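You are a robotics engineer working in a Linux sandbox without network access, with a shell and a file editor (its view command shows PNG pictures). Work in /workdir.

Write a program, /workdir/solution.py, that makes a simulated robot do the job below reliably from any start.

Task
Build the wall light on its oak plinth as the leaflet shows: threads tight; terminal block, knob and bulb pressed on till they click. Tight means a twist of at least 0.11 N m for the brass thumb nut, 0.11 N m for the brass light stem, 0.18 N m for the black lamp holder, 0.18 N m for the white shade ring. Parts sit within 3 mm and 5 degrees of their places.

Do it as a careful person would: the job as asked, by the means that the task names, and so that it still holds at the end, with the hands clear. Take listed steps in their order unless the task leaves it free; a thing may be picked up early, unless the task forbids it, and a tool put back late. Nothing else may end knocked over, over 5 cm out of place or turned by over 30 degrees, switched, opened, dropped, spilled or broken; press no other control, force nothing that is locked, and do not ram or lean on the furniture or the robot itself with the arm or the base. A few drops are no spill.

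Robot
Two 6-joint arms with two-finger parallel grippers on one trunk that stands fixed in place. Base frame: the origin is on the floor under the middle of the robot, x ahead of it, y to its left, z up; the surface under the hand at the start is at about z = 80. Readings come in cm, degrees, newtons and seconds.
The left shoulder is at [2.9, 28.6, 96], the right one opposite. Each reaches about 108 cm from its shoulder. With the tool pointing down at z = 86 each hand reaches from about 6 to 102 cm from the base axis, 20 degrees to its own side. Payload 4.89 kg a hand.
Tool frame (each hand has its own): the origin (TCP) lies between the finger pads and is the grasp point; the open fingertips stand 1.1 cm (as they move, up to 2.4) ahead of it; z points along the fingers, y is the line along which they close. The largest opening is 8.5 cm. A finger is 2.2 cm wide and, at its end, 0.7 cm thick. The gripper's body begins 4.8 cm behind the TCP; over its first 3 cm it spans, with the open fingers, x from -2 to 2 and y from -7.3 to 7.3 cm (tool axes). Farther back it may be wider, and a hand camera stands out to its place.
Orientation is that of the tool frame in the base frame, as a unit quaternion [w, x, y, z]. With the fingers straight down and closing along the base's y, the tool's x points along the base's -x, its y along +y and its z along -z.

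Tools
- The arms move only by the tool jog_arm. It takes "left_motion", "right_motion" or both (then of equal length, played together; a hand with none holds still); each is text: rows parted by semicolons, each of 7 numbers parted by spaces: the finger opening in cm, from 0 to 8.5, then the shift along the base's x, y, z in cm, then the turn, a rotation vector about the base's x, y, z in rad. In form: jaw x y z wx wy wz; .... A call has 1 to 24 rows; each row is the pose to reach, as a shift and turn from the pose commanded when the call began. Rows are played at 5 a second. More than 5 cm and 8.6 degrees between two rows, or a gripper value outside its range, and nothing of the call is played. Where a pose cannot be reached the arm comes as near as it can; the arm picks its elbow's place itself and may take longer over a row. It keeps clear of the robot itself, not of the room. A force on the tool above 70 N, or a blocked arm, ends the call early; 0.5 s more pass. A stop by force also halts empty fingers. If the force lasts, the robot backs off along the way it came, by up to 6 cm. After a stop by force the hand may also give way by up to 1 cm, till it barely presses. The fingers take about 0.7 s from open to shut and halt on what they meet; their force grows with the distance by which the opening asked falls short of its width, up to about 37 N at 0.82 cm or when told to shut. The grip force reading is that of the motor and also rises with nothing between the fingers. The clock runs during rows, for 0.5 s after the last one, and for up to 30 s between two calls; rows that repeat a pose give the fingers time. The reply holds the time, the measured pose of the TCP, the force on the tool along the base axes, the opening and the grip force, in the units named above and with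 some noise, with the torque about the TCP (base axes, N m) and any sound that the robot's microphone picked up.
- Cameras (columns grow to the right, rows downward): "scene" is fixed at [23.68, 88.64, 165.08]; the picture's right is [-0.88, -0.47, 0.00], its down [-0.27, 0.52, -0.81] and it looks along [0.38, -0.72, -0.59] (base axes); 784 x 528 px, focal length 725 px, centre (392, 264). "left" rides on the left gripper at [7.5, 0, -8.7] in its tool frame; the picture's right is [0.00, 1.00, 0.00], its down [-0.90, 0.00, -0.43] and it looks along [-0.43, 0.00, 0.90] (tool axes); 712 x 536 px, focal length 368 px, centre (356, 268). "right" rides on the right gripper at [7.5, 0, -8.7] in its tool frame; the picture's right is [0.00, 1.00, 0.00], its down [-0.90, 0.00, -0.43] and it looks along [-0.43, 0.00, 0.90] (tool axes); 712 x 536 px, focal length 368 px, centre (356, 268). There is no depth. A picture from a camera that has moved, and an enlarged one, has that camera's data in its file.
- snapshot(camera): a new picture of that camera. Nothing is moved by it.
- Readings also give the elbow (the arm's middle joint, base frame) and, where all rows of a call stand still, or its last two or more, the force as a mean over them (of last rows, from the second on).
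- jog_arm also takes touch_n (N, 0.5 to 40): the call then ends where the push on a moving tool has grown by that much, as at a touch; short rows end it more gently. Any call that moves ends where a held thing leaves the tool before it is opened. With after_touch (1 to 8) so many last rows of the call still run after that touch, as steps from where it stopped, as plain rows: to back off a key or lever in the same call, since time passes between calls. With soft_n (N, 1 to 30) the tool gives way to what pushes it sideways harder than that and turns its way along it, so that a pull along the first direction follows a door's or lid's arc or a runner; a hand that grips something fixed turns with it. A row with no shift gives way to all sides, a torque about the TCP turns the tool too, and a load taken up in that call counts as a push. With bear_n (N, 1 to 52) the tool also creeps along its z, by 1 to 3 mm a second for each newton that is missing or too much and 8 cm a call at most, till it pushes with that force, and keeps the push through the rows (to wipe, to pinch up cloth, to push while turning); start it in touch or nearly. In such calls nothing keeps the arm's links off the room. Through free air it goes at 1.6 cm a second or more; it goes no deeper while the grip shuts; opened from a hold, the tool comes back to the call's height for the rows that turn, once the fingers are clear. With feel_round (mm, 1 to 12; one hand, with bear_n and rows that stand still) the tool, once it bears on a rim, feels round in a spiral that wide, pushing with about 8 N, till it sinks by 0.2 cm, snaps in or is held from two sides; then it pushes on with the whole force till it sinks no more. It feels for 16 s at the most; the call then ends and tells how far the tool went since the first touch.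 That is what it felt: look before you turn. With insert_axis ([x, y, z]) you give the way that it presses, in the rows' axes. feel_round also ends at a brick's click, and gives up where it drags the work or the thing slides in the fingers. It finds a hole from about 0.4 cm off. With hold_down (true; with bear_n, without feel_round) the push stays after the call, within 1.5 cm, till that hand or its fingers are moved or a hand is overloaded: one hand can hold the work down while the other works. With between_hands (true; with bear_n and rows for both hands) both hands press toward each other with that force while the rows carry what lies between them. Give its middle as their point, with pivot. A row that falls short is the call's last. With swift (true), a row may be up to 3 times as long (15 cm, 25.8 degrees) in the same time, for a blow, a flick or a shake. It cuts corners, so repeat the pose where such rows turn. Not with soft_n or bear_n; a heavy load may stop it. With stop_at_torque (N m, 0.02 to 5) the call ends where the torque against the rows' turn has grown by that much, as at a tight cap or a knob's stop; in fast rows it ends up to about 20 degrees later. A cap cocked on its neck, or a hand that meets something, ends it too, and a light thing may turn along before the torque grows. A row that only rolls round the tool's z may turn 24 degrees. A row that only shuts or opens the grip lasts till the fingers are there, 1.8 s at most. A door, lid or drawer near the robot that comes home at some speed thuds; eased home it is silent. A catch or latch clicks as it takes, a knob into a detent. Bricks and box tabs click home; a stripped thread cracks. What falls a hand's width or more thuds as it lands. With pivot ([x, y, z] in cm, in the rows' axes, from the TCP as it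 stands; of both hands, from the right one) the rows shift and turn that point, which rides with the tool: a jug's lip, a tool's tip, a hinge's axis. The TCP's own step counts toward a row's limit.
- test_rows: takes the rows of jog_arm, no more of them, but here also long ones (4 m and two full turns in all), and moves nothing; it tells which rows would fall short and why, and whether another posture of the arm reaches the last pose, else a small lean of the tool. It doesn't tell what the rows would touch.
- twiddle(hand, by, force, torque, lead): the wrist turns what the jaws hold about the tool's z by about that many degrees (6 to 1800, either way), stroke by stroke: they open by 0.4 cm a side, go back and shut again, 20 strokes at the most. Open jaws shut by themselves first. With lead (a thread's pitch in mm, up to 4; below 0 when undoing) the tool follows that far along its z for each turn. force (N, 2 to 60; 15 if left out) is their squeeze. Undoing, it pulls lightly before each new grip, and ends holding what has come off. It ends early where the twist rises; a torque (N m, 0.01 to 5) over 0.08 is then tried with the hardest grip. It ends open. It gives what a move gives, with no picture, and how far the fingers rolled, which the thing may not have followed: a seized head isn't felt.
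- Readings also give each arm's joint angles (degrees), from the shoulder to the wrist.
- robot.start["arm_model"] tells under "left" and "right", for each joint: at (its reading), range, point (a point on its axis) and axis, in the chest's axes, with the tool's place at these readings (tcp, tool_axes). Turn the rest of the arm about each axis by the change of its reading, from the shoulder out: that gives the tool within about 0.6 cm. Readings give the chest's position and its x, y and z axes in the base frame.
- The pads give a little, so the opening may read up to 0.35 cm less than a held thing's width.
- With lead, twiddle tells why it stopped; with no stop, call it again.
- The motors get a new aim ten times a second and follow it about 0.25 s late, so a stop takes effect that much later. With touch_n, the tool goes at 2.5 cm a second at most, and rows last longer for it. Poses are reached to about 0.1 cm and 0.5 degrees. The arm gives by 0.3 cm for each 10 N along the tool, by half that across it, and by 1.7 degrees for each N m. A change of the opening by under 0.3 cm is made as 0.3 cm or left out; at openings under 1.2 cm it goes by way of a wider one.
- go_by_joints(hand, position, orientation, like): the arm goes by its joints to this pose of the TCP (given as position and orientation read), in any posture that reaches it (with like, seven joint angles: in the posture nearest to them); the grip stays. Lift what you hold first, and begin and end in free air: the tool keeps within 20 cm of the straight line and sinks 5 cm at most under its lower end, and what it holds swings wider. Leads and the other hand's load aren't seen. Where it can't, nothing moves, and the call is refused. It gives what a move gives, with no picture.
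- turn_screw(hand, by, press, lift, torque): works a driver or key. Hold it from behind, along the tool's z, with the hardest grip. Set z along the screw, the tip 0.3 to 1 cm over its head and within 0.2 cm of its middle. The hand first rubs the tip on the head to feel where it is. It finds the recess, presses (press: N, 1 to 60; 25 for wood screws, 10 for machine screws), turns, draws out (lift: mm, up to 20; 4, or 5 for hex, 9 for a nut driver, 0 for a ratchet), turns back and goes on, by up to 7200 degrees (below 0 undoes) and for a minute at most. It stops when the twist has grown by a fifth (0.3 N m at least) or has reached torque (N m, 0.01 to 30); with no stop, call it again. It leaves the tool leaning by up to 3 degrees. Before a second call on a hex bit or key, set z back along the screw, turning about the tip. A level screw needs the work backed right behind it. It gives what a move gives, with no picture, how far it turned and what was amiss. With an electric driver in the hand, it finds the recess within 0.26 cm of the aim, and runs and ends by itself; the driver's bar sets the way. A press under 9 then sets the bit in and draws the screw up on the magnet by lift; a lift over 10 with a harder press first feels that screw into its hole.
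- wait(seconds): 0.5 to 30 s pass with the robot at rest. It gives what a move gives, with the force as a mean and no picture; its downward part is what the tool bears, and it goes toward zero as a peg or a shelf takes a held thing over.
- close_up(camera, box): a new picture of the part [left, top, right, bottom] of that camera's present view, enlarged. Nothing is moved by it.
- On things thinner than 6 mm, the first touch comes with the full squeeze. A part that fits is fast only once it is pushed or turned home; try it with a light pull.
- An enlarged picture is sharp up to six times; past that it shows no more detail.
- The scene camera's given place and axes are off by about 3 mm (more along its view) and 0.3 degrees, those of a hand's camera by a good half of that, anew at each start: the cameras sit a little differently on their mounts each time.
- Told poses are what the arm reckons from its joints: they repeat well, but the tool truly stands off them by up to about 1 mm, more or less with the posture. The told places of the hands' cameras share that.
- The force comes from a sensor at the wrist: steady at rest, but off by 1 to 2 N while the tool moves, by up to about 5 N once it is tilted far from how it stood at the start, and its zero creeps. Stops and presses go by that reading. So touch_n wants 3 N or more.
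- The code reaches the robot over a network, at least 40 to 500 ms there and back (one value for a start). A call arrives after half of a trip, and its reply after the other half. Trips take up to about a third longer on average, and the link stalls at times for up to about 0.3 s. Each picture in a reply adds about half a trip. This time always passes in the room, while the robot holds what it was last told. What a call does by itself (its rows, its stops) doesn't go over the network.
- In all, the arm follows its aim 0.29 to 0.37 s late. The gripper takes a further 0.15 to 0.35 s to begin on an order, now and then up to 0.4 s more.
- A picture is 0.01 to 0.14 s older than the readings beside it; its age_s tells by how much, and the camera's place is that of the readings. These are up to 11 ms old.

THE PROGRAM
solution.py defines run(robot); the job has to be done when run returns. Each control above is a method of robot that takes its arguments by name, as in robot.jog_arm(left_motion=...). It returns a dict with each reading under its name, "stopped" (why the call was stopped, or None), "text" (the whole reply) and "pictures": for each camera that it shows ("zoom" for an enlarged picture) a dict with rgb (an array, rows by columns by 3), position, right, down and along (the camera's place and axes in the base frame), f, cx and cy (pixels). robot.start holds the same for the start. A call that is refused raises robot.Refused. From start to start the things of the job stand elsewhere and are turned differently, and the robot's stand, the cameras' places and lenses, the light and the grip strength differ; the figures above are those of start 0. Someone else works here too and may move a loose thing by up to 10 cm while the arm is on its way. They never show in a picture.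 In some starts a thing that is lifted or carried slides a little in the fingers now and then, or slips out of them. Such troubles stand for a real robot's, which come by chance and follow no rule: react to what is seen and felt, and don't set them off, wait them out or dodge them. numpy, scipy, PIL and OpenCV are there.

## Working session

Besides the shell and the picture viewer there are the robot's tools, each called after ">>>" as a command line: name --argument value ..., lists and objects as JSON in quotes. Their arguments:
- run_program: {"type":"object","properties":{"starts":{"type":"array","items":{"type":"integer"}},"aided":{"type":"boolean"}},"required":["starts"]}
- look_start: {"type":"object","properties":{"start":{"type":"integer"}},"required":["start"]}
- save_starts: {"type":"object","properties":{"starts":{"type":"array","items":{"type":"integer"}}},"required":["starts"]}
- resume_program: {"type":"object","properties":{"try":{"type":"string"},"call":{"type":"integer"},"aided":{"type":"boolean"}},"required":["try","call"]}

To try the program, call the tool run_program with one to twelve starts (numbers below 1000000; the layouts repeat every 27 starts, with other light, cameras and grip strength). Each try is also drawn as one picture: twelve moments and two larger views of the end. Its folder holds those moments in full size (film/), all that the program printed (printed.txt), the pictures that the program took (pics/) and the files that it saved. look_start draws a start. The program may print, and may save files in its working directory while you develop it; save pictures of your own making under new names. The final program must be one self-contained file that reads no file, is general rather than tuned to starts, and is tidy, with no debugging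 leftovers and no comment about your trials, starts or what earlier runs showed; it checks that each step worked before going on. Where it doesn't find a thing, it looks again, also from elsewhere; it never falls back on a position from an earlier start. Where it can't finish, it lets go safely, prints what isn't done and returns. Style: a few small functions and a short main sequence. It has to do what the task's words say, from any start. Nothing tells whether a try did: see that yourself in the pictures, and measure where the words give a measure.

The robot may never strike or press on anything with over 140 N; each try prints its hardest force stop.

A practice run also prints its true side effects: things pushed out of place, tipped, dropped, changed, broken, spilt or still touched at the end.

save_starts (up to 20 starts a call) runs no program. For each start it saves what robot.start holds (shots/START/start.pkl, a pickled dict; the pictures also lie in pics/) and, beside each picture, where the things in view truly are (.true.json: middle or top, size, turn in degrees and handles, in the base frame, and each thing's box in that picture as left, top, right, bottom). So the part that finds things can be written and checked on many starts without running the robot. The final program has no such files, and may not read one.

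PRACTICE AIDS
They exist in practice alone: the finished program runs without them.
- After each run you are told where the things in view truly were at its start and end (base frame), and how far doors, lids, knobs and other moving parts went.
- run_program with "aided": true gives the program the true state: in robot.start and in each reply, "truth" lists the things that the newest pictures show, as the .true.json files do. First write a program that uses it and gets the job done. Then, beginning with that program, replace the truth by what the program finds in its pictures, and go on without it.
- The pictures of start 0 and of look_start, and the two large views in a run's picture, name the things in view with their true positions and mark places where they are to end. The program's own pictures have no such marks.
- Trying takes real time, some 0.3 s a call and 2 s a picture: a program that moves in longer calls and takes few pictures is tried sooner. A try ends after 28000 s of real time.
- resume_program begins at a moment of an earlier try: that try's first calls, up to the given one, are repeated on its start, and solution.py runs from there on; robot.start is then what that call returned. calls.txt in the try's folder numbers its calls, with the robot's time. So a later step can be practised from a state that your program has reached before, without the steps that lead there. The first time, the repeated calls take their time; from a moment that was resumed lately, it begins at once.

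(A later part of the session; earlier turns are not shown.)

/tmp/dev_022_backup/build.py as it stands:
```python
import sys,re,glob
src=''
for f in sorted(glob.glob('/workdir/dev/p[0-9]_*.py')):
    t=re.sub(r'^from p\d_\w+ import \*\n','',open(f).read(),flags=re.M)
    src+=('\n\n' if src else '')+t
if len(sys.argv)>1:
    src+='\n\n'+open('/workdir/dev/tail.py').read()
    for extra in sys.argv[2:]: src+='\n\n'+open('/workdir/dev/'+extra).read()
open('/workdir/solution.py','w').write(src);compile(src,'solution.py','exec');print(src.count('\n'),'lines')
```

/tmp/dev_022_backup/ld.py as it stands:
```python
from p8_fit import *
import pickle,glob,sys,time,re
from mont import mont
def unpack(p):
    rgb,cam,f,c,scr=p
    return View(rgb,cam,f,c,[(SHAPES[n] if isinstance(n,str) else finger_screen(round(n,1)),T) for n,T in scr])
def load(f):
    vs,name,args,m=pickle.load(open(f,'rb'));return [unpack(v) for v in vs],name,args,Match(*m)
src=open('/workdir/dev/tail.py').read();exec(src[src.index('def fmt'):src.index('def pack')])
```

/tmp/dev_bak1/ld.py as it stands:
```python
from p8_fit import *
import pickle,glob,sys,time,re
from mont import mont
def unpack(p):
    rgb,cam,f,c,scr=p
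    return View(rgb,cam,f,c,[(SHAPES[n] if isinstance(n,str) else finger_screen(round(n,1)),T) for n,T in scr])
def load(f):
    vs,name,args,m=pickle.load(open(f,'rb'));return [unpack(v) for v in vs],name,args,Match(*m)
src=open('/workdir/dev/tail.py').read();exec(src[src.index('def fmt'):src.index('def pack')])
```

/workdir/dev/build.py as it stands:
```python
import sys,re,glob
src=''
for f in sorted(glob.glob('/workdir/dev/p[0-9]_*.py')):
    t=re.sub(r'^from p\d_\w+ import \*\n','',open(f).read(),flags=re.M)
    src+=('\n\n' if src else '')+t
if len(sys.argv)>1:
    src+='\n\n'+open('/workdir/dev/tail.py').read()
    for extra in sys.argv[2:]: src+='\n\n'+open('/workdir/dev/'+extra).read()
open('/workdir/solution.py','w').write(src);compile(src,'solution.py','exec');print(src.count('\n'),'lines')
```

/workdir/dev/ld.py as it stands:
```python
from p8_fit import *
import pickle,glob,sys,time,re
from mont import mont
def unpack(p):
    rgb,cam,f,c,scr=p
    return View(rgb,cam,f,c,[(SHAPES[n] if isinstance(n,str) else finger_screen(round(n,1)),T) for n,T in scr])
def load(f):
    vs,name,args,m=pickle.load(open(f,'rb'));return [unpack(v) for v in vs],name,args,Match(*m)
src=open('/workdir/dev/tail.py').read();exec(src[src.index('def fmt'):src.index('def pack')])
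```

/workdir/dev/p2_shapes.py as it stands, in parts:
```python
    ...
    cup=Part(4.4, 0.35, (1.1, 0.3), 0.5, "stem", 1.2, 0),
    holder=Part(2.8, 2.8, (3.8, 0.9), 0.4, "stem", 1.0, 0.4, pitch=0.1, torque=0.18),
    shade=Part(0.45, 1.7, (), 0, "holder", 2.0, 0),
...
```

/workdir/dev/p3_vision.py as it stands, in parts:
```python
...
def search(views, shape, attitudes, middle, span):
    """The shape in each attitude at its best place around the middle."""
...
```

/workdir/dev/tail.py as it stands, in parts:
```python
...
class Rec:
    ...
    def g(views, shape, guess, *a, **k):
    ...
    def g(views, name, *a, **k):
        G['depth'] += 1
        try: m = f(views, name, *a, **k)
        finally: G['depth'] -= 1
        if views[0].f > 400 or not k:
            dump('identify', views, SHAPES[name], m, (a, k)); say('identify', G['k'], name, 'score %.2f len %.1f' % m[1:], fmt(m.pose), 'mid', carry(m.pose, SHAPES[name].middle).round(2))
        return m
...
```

```bash
cd /workdir; python3 dev/lg.py 029 278 560 640 | sed -E 's/(TEST#[0-9]+ )+/TEST.. /g' | cut -c1-220 | head -70; ls runs/029_start278; cat runs/029_start278/printed.txt | tail -30
```

```text
  #560 t1160 r n3 [3.60 -0.02 0.03 -0.05 -0.00 0.00 -0.11]  -> p[86.23, -8.11, 98.28] tilt10.1 j6 -110 gap3.60 g0 F[-1.0, -0.2, -1.3] M[0.06, -0.13, -0.07]  
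  #561 t1162 r n1 [0.00 0.00 0.00 0.00 0.00 0.00 0.00]  -> p[86.27, -8.09, 98.3] tilt10.1 j6 -110 gap2.73 g41 F[-0.9, 0.2, -0.9] M[0.02, -0.17, -0.06]  
  #562 t1163 r n24 [0.00 -0.43 0.69 -0.05 -0.00 0.00 -3.13] {stop_at_torque: 0.135} -> p[86.25, -8.1, 98.3] tilt10.1 j6 -108 gap2.73 g41 F[-1.3, 0.2, -1.7] M[-0.05, -0.15, -0.17] stopped in row 3 (right hand): the torque
#562 t1163 r2930 > tighten right
  #563 t1165 r n1 [3.60 0.00 0.00 0.00 0.00 0.00 0.00]  -> p[86.26, -8.09, 98.3] tilt10.1 j6 -108 gap3.63 g0 F[-1.3, 0.5, -1.8] M[-0.03, -0.15, -0.05]  
  #564 t1166 r n3 [3.60 0.01 0.01 0.00 -0.00 0.00 0.04]  -> p[86.31, -8.09, 98.32] tilt10.1 j6 -110 gap3.63 g0 F[-0.6, 0.3, -1.3] M[0.01, -0.06, -0.04]  
  #565 t1168 r n3 [3.60 -0.02 -0.00 -0.07 -0.00 -0.00 0.00]  -> p[86.3, -8.08, 98.22] tilt10.1 j6 -110 gap3.63 g0 F[-0.7, 0.0, -1.0] M[0.06, -0.1, -0.05]  
  #566 t1170 r n1 [0.00 0.00 0.00 0.00 0.00 0.00 0.00]  -> p[86.29, -8.08, 98.23] tilt10.1 j6 -110 gap2.73 g41 F[-1.1, -0.6, -1.3] M[0.1, -0.06, -0.04]  
  #567 t1171 r n3 [0.00 -0.03 -0.01 0.00 -0.00 0.00 -0.09]  -> p[86.26, -8.1, 98.23] tilt10.1 j6 -106 gap2.73 g41 F[0.0, 0.1, -0.8] M[0.02, 0.0, 0.12]  
  #568 t1173 r n3 [0.00 -0.03 -0.01 0.00 -0.00 -0.00 -0.09]  -> p[86.22, -8.12, 98.23] tilt10.2 j6 -101 gap2.73 g41 F[-1.1, -0.2, -1.5] M[0.07, -0.18, 0.14]  
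  #569 t1175 r n3 [0.00 -0.03 -0.01 0.00 -0.00 -0.00 -0.09]  -> p[86.19, -8.13, 98.23] tilt10.1 j6 -96 gap2.73 g41 F[-0.4, 0.0, -1.2] M[0.0, -0.04, 0.22]  
  #570 t1176 r n3 [0.00 -0.04 -0.01 0.00 -0.00 -0.00 -0.09]  -> p[86.14, -8.14, 98.21] tilt10.0 j6 -91 gap2.73 g40 F[-0.1, 0.3, -1.8] M[-0.01, -0.07, 0.33]  
#570 t1176 r2960 < tighten True height 0.08 off [ 0.   -0.01]
#570 t1176 r2960 > let_go right
  #571 t1178 r n1 [3.80 0.00 0.00 0.00 0.00 0.00 0.00]  -> p[86.13, -8.14, 98.22] tilt10.0 j6 -90 gap3.81 g0 F[-0.6, -0.1, -1.5] M[0.05, -0.06, -0.03]  
  #572 t1180 r n5 [3.80 0.12 -0.55 3.15 0.00 0.00 0.00]  -> p[86.22, -8.68, 101.38] tilt10.0 j6 -91 gap3.81 g0 F[-0.6, 0.2, -1.5] M[0.0, -0.06, -0.04]  
#572 t1180 r2967 > verify right holder
#573 t1180 r2970 fit 66 verify holder score 0.64 len 46.7 p[86.07 -7.75 92.88] tilt 0.3 dir 122 yaw 90.1 moved [ 0.03 -0.02  0.08] 0.3 deg
#573 t1180 r2970 > complete shade
#573 t1180 r2970 > free_hands
#573 t1180 r2970 > locate shade
#573 t1180 r2970 > examine right shade
  #575 t1185 r n15 [8.50 3.99 -25.47 -7.98 -0.16 0.13 -1.77]  -> p[90.26, -34.18, 93.39] tilt0.3 j6 -3 gap8.53 g0 F[-0.2, 0.1, -1.4] M[-0.03, -0.02, -0.02]  
  #578 t1188 r n4 [8.50 0.01 5.43 0.02 0.00 -0.01 0.01]  -> p[90.23, -28.68, 93.4] tilt0.6 j6 0 gap8.53 g0 F[0.1, -0.3, -1.9] M[0.03, 0.03, -0.02]  
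#579 t1188 r2983 identify 67 shade score 0.75 len 286.1 p[ 90.45 -31.67  81.01] tilt 0.1 dir 102 yaw 0.0 mid [ 90.45 -31.66  82.51]
#579 t1188 r2984 fit 68 settle shade score 0.71 len 286.1 p[ 90.46 -31.67  80.97] tilt 0.0 dir 0 yaw 0.0 moved [ 0.   -0.    0.07] 0.0 deg
#579 t1188 r2984 seen p[ 90.46 -31.67  80.97] tilt 0.0 dir 0 yaw 0.0
#579 t1188 r2984 > pick shade
#579 t1188 r2984 > best_grasp shade
#579 t1188 r2984 grasp right incline 0 width 0.45 shallow False open 2.0500000000000003 direct True
  #581 t1193 r n4 [2.05 0.23 4.61 -5.53 -0.11 0.01 0.00]  -> p[90.5, -24.11, 87.89] tilt6.2 j6 5 gap2.08 g0 F[-0.1, -0.4, -1.6] M[0.01, 0.02, -0.03]  
  #582 t1195 r n7 [2.05 0.00 -0.32 -2.80 0.00 0.00 0.00] {touch_n: 6} -> p[90.46, -24.4, 85.05] tilt6.2 j6 5 gap2.08 g0 F[0.0, 0.5, -1.1] M[-0.11, 0.03, -0.04]  
  #583 t1197 r n1 [0.00 0.00 0.00 0.00 0.00 0.00 0.00]  -> p[90.47, -24.4, 85.1] tilt6.4 j6 5 gap0.47 g39 F[1.0, 1.1, -0.7] M[-0.22, 0.1, -0.01]  
  #584 t1199 r n4 [0.00 -0.00 0.32 2.80 0.00 0.00 0.00]  -> p[90.48, -24.14, 87.91] tilt6.1 j6 5 gap0.47 g39 F[-0.8, 1.2, -3.4] M[-0.14, -0.1, -0.02]  
#584 t1199 r3001 > aim_at_place right
  #586 t1204 r n13 [0.00 -2.87 21.15 17.10 0.01 -0.18 0.79]  -> p[87.57, -2.95, 104.94] tilt13.1 j6 -27 gap0.53 g39 F[-0.1, 0.0, -2.0] M[0.02, 0.03, -0.01]  
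  #589 t1207 r n4 [0.00 -6.68 0.35 -2.54 -0.07 0.15 -0.00]  -> p[80.99, -2.62, 102.4] tilt6.9 j6 -25 gap0.47 g38 F[0.0, -0.3, -2.0] M[0.07, 0.07, -0.04]  
#590 t1207 r3020 fit 69 check_hold shade score 0.34 len 79.9 p[86.13 -7.75 98.11] tilt 1.1 dir -106 yaw 44.9 moved [-0.06  0.   -0.23] 1.1 deg
#590 t1207 r3020 fit 70 check_hold shade score 0.41 len 81.5 p[86.05 -7.7  98.16] tilt 0.7 dir -105 yaw 44.9 moved [-0.14  0.05 -0.18] 0.8 deg
#590 t1207 r3020 fit 71 aim_at_place holder score 0.51 len 67.0 p[86.05 -7.75 92.91] tilt 0.0 dir 0 yaw 90.1 moved [ 0.01 -0.01  0.11] 0.0 deg
#590 t1207 r3020 > lower right
  #591 t1209 r n3 [0.00 -0.00 -0.02 0.09 -0.01 0.00 0.00]  -> p[80.9, -2.66, 102.5] tilt6.8 j6 -25 gap0.47 g39 F[-0.6, 0.3, -2.3] M[-0.01, -0.02, -0.03]  
  #592 t1212 r n16 [0.00 0.00 0.00 -3.40 0.00 0.00 0.00] {touch_n: 3} -> p[80.96, -2.65, 100.19] tilt7.1 j6 -25 gap0.47 g38 F[-0.6, 0.2, -2.9] M[-0.05, -0.09, 0.0] stopped in row 13 (right hand): the force on the tool ch
  #593 t1214 r n5 [0.00 0.00 0.00 0.00 0.00 0.00 0.00] {bear_n: 4, } -> p[80.93, -2.59, 99.36] tilt7.7 j6 -25 gap0.47 g39 F[-1.0, 0.7, 3.7] M[-0.22, -0.2, -0.01]  
#593 t1214 r3040 < lower None height -0.08 off [0.03 0.04]
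#593 t1214 r3040 > let_go right
  #594 t1217 r n1 [1.45 0.00 0.00 0.00 0.00 0.00 0.00]  -> p[80.94, -2.6, 99.37] tilt7.7 j6 -25 gap1.49 g0 F[-0.3, 0.3, -0.7] M[-0.07, -0.04, -0.02]  
  #595 t1219 r n4 [1.45 -0.26 0.26 2.71 0.00 0.00 0.00]  -> p[80.63, -2.34, 101.75] tilt7.0 j6 -25 gap1.49 g0 F[0.0, 0.0, -1.6] M[-0.06, -0.01, -0.02]  
#595 t1219 r3048 > verify right shade
#596 t1219 r3050 fit 72 verify shade score 0.53 len 99.4 p[85.98 -7.69 95.41] tilt 0.3 dir 139 yaw 90.1 moved [-0.07  0.07  0.11] 0.3 deg
#596 t1219 r3050 > complete ring
#596 t1219 r3050 > free_hands
#596 t1219 r3050 > locate ring
#596 t1219 r3050 > examine right ring
  #598 t1225 r n19 [8.50 -7.21 -40.85 -14.83 0.12 0.04 -0.79]  -> p[73.48, -43.24, 86.91] tilt0.3 j6 -13 gap8.53 g0 F[-0.9, 0.6, -0.9] M[-0.1, -0.13, -0.03]  
  #601 t1228 r n4 [8.50 0.00 5.40 0.00 0.00 0.00 0.00]  -> p[73.43, -37.77, 86.92] tilt0.3 j6 -8 gap8.53 g0 F[-0.5, 0.2, -1.4] M[-0.04, -0.08, -0.02]  
#602 t1228 r3065 identify 73 ring score 0.68 len 86.7 p[ 71.65 -40.62  80.67] tilt 17.0 dir -150 yaw -121.0 mid [ 71.5  -40.7   81.25]
#602 t1228 r3066 seen p[ 71.65 -40.62  80.67] tilt 17.0 dir -150 yaw 30.0
#602 t1228 r3066 > pick ring
#602 t1228 r3066 > best_grasp ring
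#602 t1228 r3066 grasp right incline -10 width 4.2 shallow False open 5.800000000000001 direct True
  #604 t1232 r n6 [5.80 -3.85 -3.78 -1.52 0.14 -0.45 0.25]  -> p[69.63, -41.62, 85.45] tilt26.8 j6 -30 gap5.80 g0 F[0.1, -0.5, -0.3] M[0.03, -0.03, 0.04]  
  #605 t1234 r n6 [5.80 1.03 0.46 -2.23 0.00 0.00 0.00] {touch_n: 6} -> p[70.58, -41.11, 83.23] tilt26.8 j6 -29 gap5.80 g0 F[0.0, -0.3, -0.8] M[0.0, -0.05, 0.04]  
  #606 t1237 r n1 [0.00 0.00 0.00 0.00 0.00 0.00 0.00]  -> p[70.58, -41.12, 83.24] tilt26.8 j6 -29 gap4.19 g40 F[-0.3, 0.1, -0.9] M[-0.05, -0.11, 0.01]  
  #607 t1238 r n4 [0.00 -1.03 -0.46 2.34 0.00 0.00 0.00]  -> p[69.58, -41.6, 85.54] tilt26.8 j6 -30 gap4.19 g41 F[-0.2, 0.7, -0.6] M[-0.12, -0.05, -0.05]  
#607 t1238 r3083 > aim_at_place right
  #609 t1244 r n18 [0.00 19.34 36.68 18.30 -0.21 0.18 0.52]  -> p[88.93, -4.91, 103.83] tilt12.1 j6 -30 gap4.19 g41 F[-0.7, -0.2, -1.8] M[0.03, -0.14, -0.01]  
  #612 t1248 r n4 [0.00 -3.13 -3.14 -2.78 -0.01 0.03 0.00]  -> p[85.8, -8.01, 101.04] tilt10.1 j6 -32 gap4.09 g36 F[0.0, 0.1, -0.3] M[-0.03, -0.01, 0.0]  
#613 t1248 r3106 fit 74 check_hold ring score 0.59 len 35.8 p[86.06 -7.73 98.27] tilt 0.9 dir 9 yaw 59.7 moved [-0.01 -0.01 -0.04] 1.0 deg
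#613 t1248 r3106 fit 75 check_hold ring score 0.60 len 35.7 p[86.06 -7.73 98.26] tilt 1.0 dir 0 yaw 59.3 moved [-0.01 -0.   -0.05] 1.2 deg
calls.txt
film
film.png
log.txt
ov
pics
printed.txt
solution.py
state0002.pkl
state0079.pkl
state0124.pkl
state0217.pkl
state0287.pkl
state0311.pkl
state0386.pkl
state0431.pkl
state0573.pkl
state0596.pkl
state0662.pkl
survey54.pkl
holder: it does not come tight
The wall light is built.
```

```bash
cd /workdir; for d in runs/029_start* runs/026_start*; do s=${d##*start}; r=${d#runs/}; r=${r%%_*}; python3 dev/lg.py $r $s 0 2000 | awk -v s=$s '/> complete holder/{f=1} /> complete shade/{f=0} f&&/< lower/{l=$0} f&&/stop_at_torque/{n++} f&&/< tighten/{t=$0} END{print s, n, l, "|", t}' | cut -c1-200; done
```

```text
275 5 #425 t732 r1969 < lower None height 0.32 off [-0.02  0.07] | #453 t797 r2137 < tighten True height 0.12 off [-0.02  0.01]
277 5 #532 t821 r2401 < lower None height 0.35 off [-0.01 -0.11] | #560 t883 r2550 < tighten True height 0.11 off [0.05 0.03]
278 24 #451 t849 r2144 < lower None height 0.48 off [ 0.01 -0.03] | #570 t1176 r2960 < tighten True height 0.08 off [ 0.   -0.01]
280 5 #427 t793 r2228 < lower None height 0.38 off [ 0.1  -0.06] | #455 t862 r2415 < tighten True height 0.19 off [-0.01 -0.04]
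282 6 #468 t877 r2264 < lower None height 0.39 off [-0.05 -0.03] | #502 t957 r2439 < tighten True height 0.12 off [-0.04 -0.02]
283 5 #461 t722 r2093 < lower None height 0.35 off [0.06 0.01] | #492 t789 r2270 < tighten True height 0.10 off [-0.01 -0.01]
285 6 #402 t672 r1900 < lower None height 0.34 off [0.02 0.04] | #437 t746 r2120 < tighten True height 0.13 off [0.03 0.01]
286 5 #426 t724 r1990 < lower None height 0.39 off [ 0.02 -0.05] | #456 t791 r2170 < tighten True height 0.08 off [ 0.06 -0.01]
288 11 #518 t1023 r2622 < lower None height 0.32 off [ 0.02 -0.01] | #576 t1184 r2997 < tighten True height 0.07 off [0.02 0.07]
289 11 #530 t1030 r2743 < lower None height 0.35 off [ 0.01 -0.05] | #590 t1193 r3131 < tighten True height 0.13 off [ 0.05 -0.05]
291 5 #414 t735 r2074 < lower None height 0.41 off [0.   0.05] | #444 t807 r2288 < tighten True height 0.05 off [0.01 0.02]
292 6 #416 t881 r2049 < lower None height 0.33 off [-0.04 -0.01] | #450 t968 r2273 < tighten True height 0.10 off [-0.   -0.03]
273 14 #402 t791 r1606 < lower None height 0.43 off [-0.01 -0.  ] | #460 t956 r2023 < tighten True height 0.09 off [0.   0.03]
274 5 #516 t875 r1881 < lower None height 0.37 off [-0.05  0.01] | #545 t942 r2052 < tighten True height 0.18 off [ 0.03 -0.02]
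276 16 #425 t714 r1720 < lower None height 0.45 off [0.01 0.02] | #489 t872 r2161 < tighten True height 0.12 off [ 0.04 -0.02]
279 6 #395 t637 r1407 < lower None height 0.37 off [ 0.01 -0.05] | #430 t706 r1563 < tighten True height 0.10 off [0.12 0.04]
281 6 #486 t902 r2062 < lower None height 0.35 off [-0.04  0.01] | #519 t983 r2237 < tighten True height 0.09 off [0.01 0.05]
284 11 #537 t956 r2078 < lower None height 0.21 off [ 0.03 -0.11] | #597 t1116 r2488 < tighten True height 0.12 off [-0.01 -0.02]
287 5 #425 t797 r1802 < lower None height 0.44 off [-0.04 -0.02] | #453 t864 r1976 < tighten True height 0.11 off [-0.07 -0.01]
290   | 
```

```bash
cd /workdir; cat dev/t_near.py | head -50; cd dev; PYTHONPATH=.:$PYTHONPATH timeout 500 python3 t_near.py 029 288 1.5 2>&1 | tail -20 | cut -c1-200
```

```text
from ld import *
from sv import Dummy
run,s=sys.argv[1:3]
d=f'../runs/{run}_start{s}'
lamp,built,loose,cl,*_=pickle.load(open(sorted(glob.glob(d+'/state*.pkl'))[1],'rb'))
tree=cKDTree(cl[(cl[:,2]>95)&(cl[:,0]<lamp[0,3]+17)&(cl[:,1]>lamp[1,3]+25)])
b=Bench(Dummy()); H=dict(l=b.hands[0],r=b.hands[1]); cur={}
for line in open(d+'/log.txt'):
    m=re.match(r'  #(\d+) t(\d+) \(\d+s\) (.) n(\d+) \[(.*?)\] (.*?) -> p\[(.*?)\] tilt(\S+) j6 (\S+) gap(\S+) g\d+ (.*)',line)
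    if not m: continue
    n,t,side,rows,row,opt,p,tilt,j6,gap,rest=m.groups(); h=H[side]; row=np.array(row.split(),float); p=np.array(p.split(','),float)
    prev=cur.get(side,pose(p-row[1:4])@DOWN)
    T=pose(p,Rotation.from_rotvec(row[4:]).as_matrix()@prev[:3,:3])
    if float(tilt)<1.5: T=pose(p)@DOWN
    T=T@turn(Z,-float(j6)-h.roll(T)); cur[side]=T
    def clear(T):
        mid,rad=h.balls(T,float(gap)); f=tree.query(mid)[0]-rad; return round(f.min(),1),int(f.argmin())-len(f)
    e=clear(T); w=min(clear(x) for x in h.line(prev,T,1))
    if min(e[0],w[0])<float(sys.argv[3]): print(n,t,side,'n'+rows,p,tilt,j6,'end',e,'line',w,opt,rest[:60])
    if n in sys.argv[4:]:
        w,le,fa,link=h.joints(T); side=unit(fa-le); q=tree.data[tree.query(fa)[1]]-fa
        print('   nearest to forearm end: out %.1f radial %.1f'%(q@side,np.linalg.norm(q-side*(q@side))),fa.round(1),(q+fa).round(1))
        mid,rad=h.balls(T,float(gap)); f=cKDTree(cl).query(mid)[0]-rad; k=np.argsort(f)[:4]; print('   all clutter',[(int(i-len(f)),round(f[i],1),cl[cKDTree(cl).query(mid[i])[1]].round(1)) for i in k])
332 673 l n6 [92.51 38.08 84.94] 44.9 -158 end (np.float64(1.4), -8) line (np.float64(1.4), -8)  F[-1.8, -1.7, 1.1] M[0.12, -0.12, -0.01]  left joints allow 
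```

View /workdir/runs/029_start278/film.png

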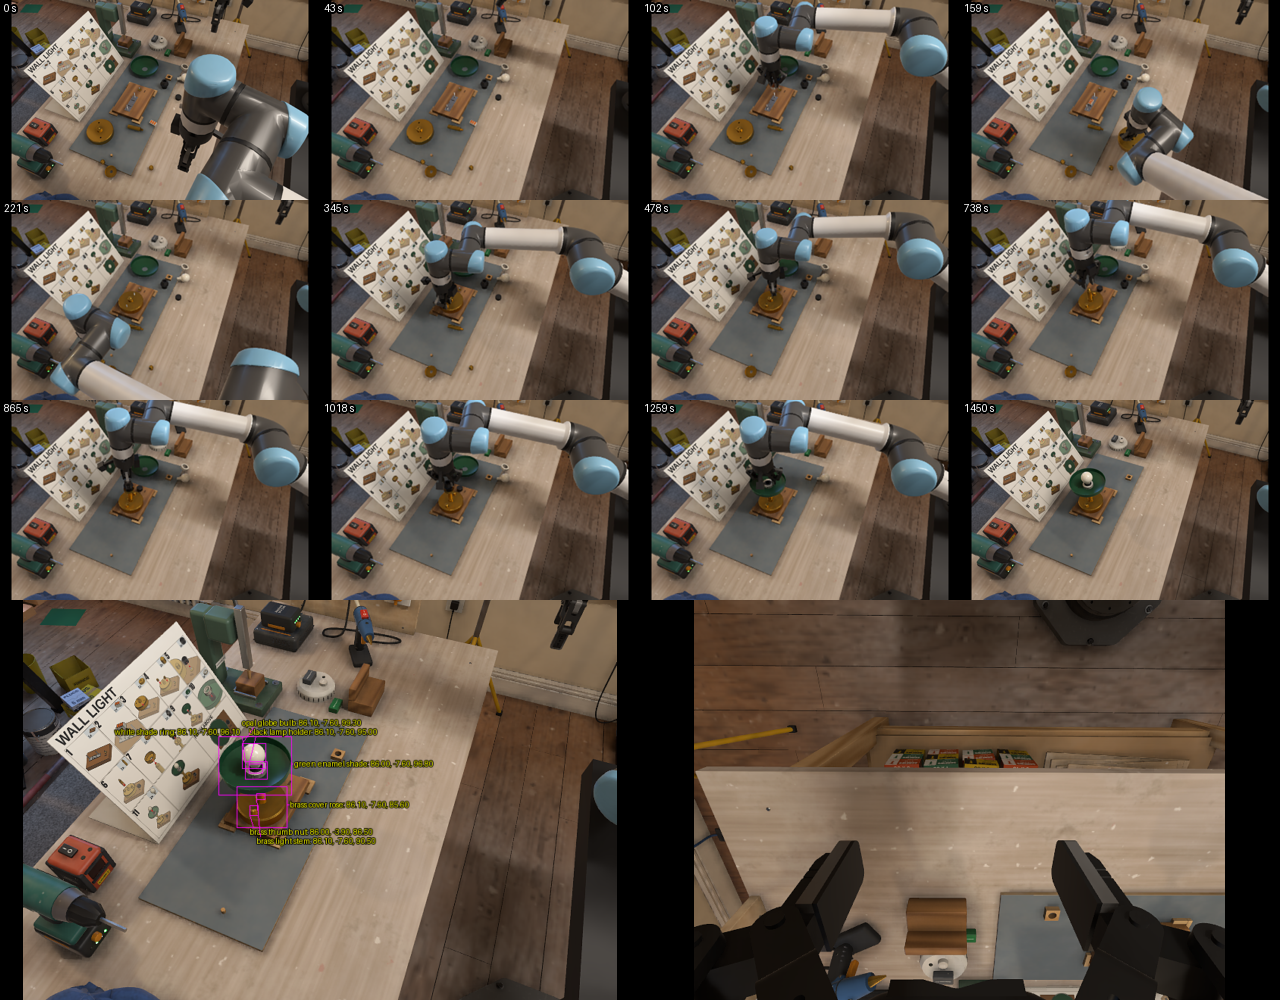

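```bash
cd /workdir; cat > dev/t_rub.py <<'EOF'
import sys,glob,re,collections,numpy as np
for run in sys.argv[1:]:
  for d in sorted(glob.glob(f'/workdir/runs/{run}_start*')):
    part=None; out=collections.OrderedDict(); scr=False; prev=None
    for line in open(d+'/log.txt'):
        m=re.search(r'> complete (\w+)',line)
        if m: part=m.group(1); scr=False
        if '> screw' in line: scr=True; out.setdefault(part,dict(n=0,ret=[],tilt=0))
        if '> let_go' in line: scr=False
        m=re.match(r'  #(\d+) t(\d+) \(\d+s\) (.) n(\d+) \[(.*?)\] (.*?)-> p\[(.*?)\] tilt(\S+) j6 (\S+) gap(\S+) g(\d+) F\[(.*?)\]',line)
        if m and scr:
            row=np.array(m.group(5).split(),float); F=np.array(m.group(12).split(','),float); o=out[part]
            o['tilt']=max(o['tilt'],float(m.group(8)))
            if row[0]==0 and 'stop_at' in m.group(6): o['n']+=abs(row[6])/6.283
            if row[0]>0 and m.group(4)=='1': prev=F
            elif row[0]>0 and prev is not None: o['ret'].append(np.linalg.norm(F-prev))
    print(d[-3:],' '.join(f"{p}:{o['n']:.1f}t/{max(o['ret'],default=0):.1f}N{'*' if o['tilt']>5 else ' '}" for p,o in out.items()))
EOF
python3 dev/t_rub.py 022 026 029
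```

```text
256 nut1:6.9t/0.7N  nut2:6.1t/2.9N  stem:4.0t/0.9N  holder:4.9t/0.9N  ring:3.1t/0.6N 
258 nut1:6.1t/1.3N  nut2:6.1t/2.8N  stem:4.0t/1.0N  holder:4.9t/1.0N  ring:3.1t/1.7N 
259 nut1:6.6t/1.0N  nut2:6.6t/2.6N  stem:4.1t/1.0N  holder:4.0t/1.0N  ring:3.8t/0.7N 
264 nut1:6.5t/1.1N  nut2:6.6t/2.8N  stem:4.0t/1.0N  holder:4.0t/0.8N  ring:3.2t/0.9N 
266 nut1:7.9t/1.3N  nut2:6.1t/3.3N  stem:4.1t/1.2N  holder:4.0t/0.8N  ring:3.1t/0.9N 
267 nut1:6.5t/1.6N  nut2:6.6t/2.6N  stem:4.1t/1.2N  holder:4.0t/0.7N  ring:3.1t/0.9N 
269 nut1:6.5t/1.1N  nut2:6.6t/4.1N  stem:4.1t/1.0N  holder:4.0t/1.5N  ring:3.1t/1.0N 
272 nut1:6.6t/1.0N  nut2:6.6t/2.3N  stem:4.0t/0.9N  holder:4.0t/0.9N  ring:3.1t/0.8N 
273 nut1:6.5t/1.1N  nut2:6.5t/2.8N  stem:4.0t/1.0N  holder:4.0t/1.7N* ring:3.4t/1.6N*
274 nut1:6.6t/1.5N  nut2:6.8t/3.1N  stem:4.8t/0.9N  holder:4.0t/0.9N  ring:3.2t/1.0N 
276 nut1:6.5t/1.0N  nut2:6.6t/3.1N  stem:4.0t/0.8N  holder:4.4t/2.1N* ring:3.3t/1.6N*
279 nut1:6.5t/2.0N  nut2:6.5t/2.7N  stem:4.0t/1.4N  holder:4.9t/1.8N  ring:3.1t/0.8N 
281 nut1:6.5t/0.9N  nut2:6.5t/2.6N  stem:4.1t/0.7N  holder:4.9t/0.8N  ring:3.1t/0.7N 
284 nut1:6.5t/1.9N* nut2:6.8t/1.6N  stem:4.2t/2.0N* holder:4.3t/2.2N* ring:3.1t/2.0N*
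287 nut1:6.5t/0.8N  nut2:6.5t/2.6N  stem:4.0t/1.0N  holder:4.0t/0.6N  ring:3.2t/1.2N*
290 
275 nut1:6.5t/1.5N  nut2:6.6t/1.8N  stem:4.4t/1.3N  holder:4.1t/1.7N  ring:3.1t/1.7N 
277 nut1:8.3t/0.9N  nut2:8.4t/2.9N  stem:4.0t/1.0N  holder:4.0t/1.3N  ring:3.1t/1.2N 
278 nut1:6.8t/2.2N  nut2:6.8t/3.7N  stem:4.8t/1.6N  holder:12.5t/8.3N* ring:3.0t/1.8N*
280 nut1:6.5t/1.4N  nut2:6.6t/3.7N  stem:4.0t/0.9N  holder:4.1t/1.0N  ring:3.2t/1.0N 
282 nut1:6.6t/0.6N  nut2:6.8t/2.8N  stem:4.0t/1.4N  holder:4.8t/1.0N  ring:3.8t/0.9N 
283 nut1:8.3t/1.3N  nut2:6.6t/2.5N  stem:4.0t/1.2N  holder:4.0t/0.9N  ring:3.1t/1.1N 
285 nut1:6.9t/2.8N  nut2:6.5t/2.4N  stem:4.1t/1.8N  holder:4.9t/1.8N  ring:3.1t/1.0N 
286 nut1:6.6t/1.1N  nut2:6.6t/3.0N  stem:4.0t/0.8N  holder:4.0t/1.5N  ring:3.8t/1.3N 
288 nut1:6.5t/1.1N  nut2:6.4t/1.5N* stem:3.8t/1.5N* holder:4.1t/1.7N* ring:3.0t/1.9N*
289 nut1:6.5t/1.7N* nut2:6.8t/2.8N  stem:4.2t/1.3N* holder:4.4t/1.6N* ring:3.4t/1.3N*
291 nut1:6.5t/1.2N  nut2:6.6t/2.7N  stem:4.0t/1.1N  holder:4.0t/1.8N  ring:3.2t/1.3N 
292 nut1:6.5t/1.1N  nut2:6.5t/2.7N  stem:4.0t/1.4N  holder:4.9t/1.1N  ring:3.0t/1.7N*
```

```bash
cd /workdir; python3 dev/lg.py 029 280 0 2000 | awk '/> complete nut1/{f=1} /> complete knob/{f=0} f' | grep -v "TEST" | cut -c1-190 | awk '/> screw/{c=14} c>0{print; c--}'
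```

```text
#142 t232 r551 > screw left
  #143 t234 l n8 [0.00 -0.01 -0.01 -0.03 -0.01 0.02 -2.03] {stop_at_torque: 0.0825} -> p[81.03, 6.04, 89.11] tilt0.6 j6 -160 gap1.56 g26 F[-0.7, 1.2, -3.0] M[-0.05, -0.02, 0.01]  
  #144 t236 l n1 [2.40 0.00 0.00 0.00 0.00 0.00 0.00]  -> p[81.04, 6.0, 89.19] tilt0.6 j6 -160 gap2.36 g0 F[0.1, 0.5, -0.1] M[-0.09, 0.03, -0.01]  
  #145 t240 l n16 [2.40 0.04 -0.01 -0.00 0.03 -0.07 5.58]  -> p[81.08, 6.03, 89.16] tilt0.8 j6 160 gap2.36 g0 F[0.1, 0.5, -0.2] M[-0.09, 0.02, 0.01]  
  #146 t242 l n3 [2.40 -0.10 -0.01 -0.41 -0.01 -0.00 0.00]  -> p[80.99, 6.03, 88.77] tilt0.4 j6 160 gap2.36 g0 F[0.7, 0.5, -0.5] M[-0.07, 0.12, 0.0]  
  #147 t243 l n1 [0.00 0.00 0.00 0.00 0.00 0.00 0.00]  -> p[81.01, 6.06, 88.78] tilt0.4 j6 160 gap1.56 g25 F[1.1, 1.7, -0.1] M[-0.06, 0.05, 0.01]  
  #148 t247 l n16 [0.00 0.03 -0.00 -0.07 0.00 0.00 -5.59] {stop_at_torque: 0.0825} -> p[81.0, 6.04, 88.73] tilt0.4 j6 -160 gap1.56 g26 F[0.7, 0.3, -0.2] M[0.0, 0.14, 0.04]  
  #149 t249 l n1 [2.40 0.00 0.00 0.00 0.00 0.00 0.00]  -> p[81.0, 6.04, 88.73] tilt0.5 j6 -160 gap2.47 g0 F[0.6, -0.2, -0.3] M[0.02, 0.1, 0.0]  
  #150 t253 l n16 [2.40 0.00 -0.00 0.00 0.04 -0.01 5.59]  -> p[80.98, 6.02, 88.67] tilt0.6 j6 160 gap2.47 g0 F[0.5, 0.6, -0.8] M[-0.08, 0.06, 0.01]  
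  #151 t254 l n3 [2.40 -0.03 -0.00 0.06 -0.00 -0.01 -0.00]  -> p[80.95, 6.02, 88.78] tilt0.0 j6 160 gap2.47 g0 F[0.3, 0.6, -0.6] M[-0.09, 0.06, 0.0]  
  #152 t256 l n1 [0.00 0.00 0.00 0.00 0.00 0.00 0.00]  -> p[80.98, 6.05, 88.79] tilt0.6 j6 160 gap1.56 g25 F[1.5, 0.8, 0.1] M[-0.06, 0.02, 0.01]  
  #153 t260 l n16 [0.00 0.00 -0.00 -0.07 0.02 -0.05 -5.58] {stop_at_torque: 0.0825} -> p[80.99, 6.01, 88.7] tilt0.3 j6 -160 gap1.56 g26 F[0.4, 0.3, -0.1] M[0.0, 0.08, 0.0]  
  #154 t262 l n1 [2.40 0.00 0.00 0.00 0.00 0.00 0.00]  -> p[80.98, 6.01, 88.7] tilt0.4 j6 -160 gap2.47 g0 F[0.4, 0.2, -0.1] M[-0.04, 0.08, 0.0]  
  #155 t266 l n16 [2.40 0.02 -0.02 0.00 -0.02 0.05 5.59]  -> p[81.0, 6.01, 88.66] tilt0.2 j6 160 gap2.47 g0 F[-0.3, 0.3, 0.0] M[-0.04, -0.03, -0.01]  
#225 t403 r1117 > screw left
  #226 t405 l n8 [0.00 -0.10 0.04 -0.03 0.03 -0.03 -2.10] {stop_at_torque: 0.0825} -> p[80.86, -1.21, 89.18] tilt1.3 j6 -160 gap1.56 g26 F[-1.8, 3.1, -0.3] M[-0.04, 0.06, 0.01]  
  #227 t407 l n1 [2.40 0.00 0.00 0.00 0.00 0.00 0.00]  -> p[80.91, -1.3, 89.16] tilt1.2 j6 -160 gap2.47 g0 F[0.7, 0.1, -0.4] M[-0.02, 0.1, 0.0]  
  #228 t411 l n16 [2.40 0.05 0.04 0.00 -0.08 0.07 5.59]  -> p[80.97, -1.21, 89.18] tilt1.1 j6 160 gap2.47 g0 F[0.7, -0.2, -1.0] M[0.01, 0.1, -0.02]  
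  #229 t412 l n3 [2.40 0.08 -0.08 -0.39 0.01 0.01 -0.00]  -> p[81.01, -1.31, 88.75] tilt0.1 j6 160 gap2.47 g0 F[0.4, 0.2, -0.6] M[-0.01, 0.07, 0.01]  
  #230 t414 l n1 [0.00 0.00 0.00 0.00 0.00 0.00 0.00]  -> p[81.04, -1.26, 88.77] tilt0.0 j6 160 gap1.56 g26 F[0.4, 0.3, -0.6] M[0.01, 0.01, 0.01]  
  #231 t418 l n16 [0.00 0.02 0.00 -0.07 0.00 0.00 -5.59] {stop_at_torque: 0.0825} -> p[81.09, -1.24, 88.72] tilt0.2 j6 -160 gap1.56 g25 F[0.4, -0.6, -0.2] M[0.11, 0.01, 0.0]  
  #232 t420 l n1 [2.40 0.00 0.00 0.00 0.00 0.00 0.00]  -> p[81.08, -1.28, 88.74] tilt0.2 j6 -160 gap2.32 g0 F[0.0, -2.0, -0.3] M[-0.07, 0.02, 0.01]  
  #233 t424 l n16 [2.40 0.01 0.02 0.00 0.00 0.00 5.59]  -> p[81.08, -1.24, 88.69] tilt0.2 j6 160 gap2.36 g0 F[0.0, 0.2, -0.2] M[-0.02, -0.01, 0.01]  
  #234 t425 l n3 [2.40 -0.03 -0.02 0.07 0.00 0.00 -0.00]  -> p[81.07, -1.25, 88.8] tilt0.1 j6 160 gap2.36 g0 F[0.1, -0.2, -0.5] M[0.03, 0.02, 0.0]  
  #235 t427 l n1 [0.00 0.00 0.00 0.00 0.00 0.00 0.00]  -> p[81.06, -1.26, 88.79] tilt0.2 j6 160 gap1.56 g26 F[-0.2, -0.9, -0.5] M[0.02, 0.06, 0.0]  
  #236 t431 l n16 [0.00 0.02 -0.00 -0.07 0.00 0.00 -5.59] {stop_at_torque: 0.0825} -> p[81.12, -1.22, 88.73] tilt0.4 j6 -160 gap1.56 g26 F[3.4, 0.7, -0.3] M[-0.01, 0.05, 0.04]  
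  #237 t432 l n1 [2.40 0.00 0.00 0.00 0.00 0.00 0.00]  -> p[81.09, -1.27, 88.75] tilt0.4 j6 -160 gap2.36 g0 F[0.8, -1.3, -0.5] M[-0.04, 0.05, -0.01]  
  #238 t437 l n16 [2.40 0.03 -0.03 0.00 -0.03 0.01 5.59]  -> p[81.15, -1.31, 88.73] tilt0.5 j6 160 gap2.39 g0 F[0.3, 0.0, -0.5] M[0.0, 0.05, 0.01]  
```

```bash
cd /workdir/dev; sed -i 's/holder=Part(2.8, 2.8, (3.8, 0.9)/holder=Part(2.8, 3.1, (3.8, 0.9)/' p2_shapes.py; grep -n "holder=Part" p2_shapes.py; cd ..; python3 dev/build.py dev
```

```text
178:    holder=Part(2.8, 3.1, (3.8, 0.9), 0.4, "stem", 1.0, 0.4, pitch=0.1, torque=0.18),
1519 lines
```

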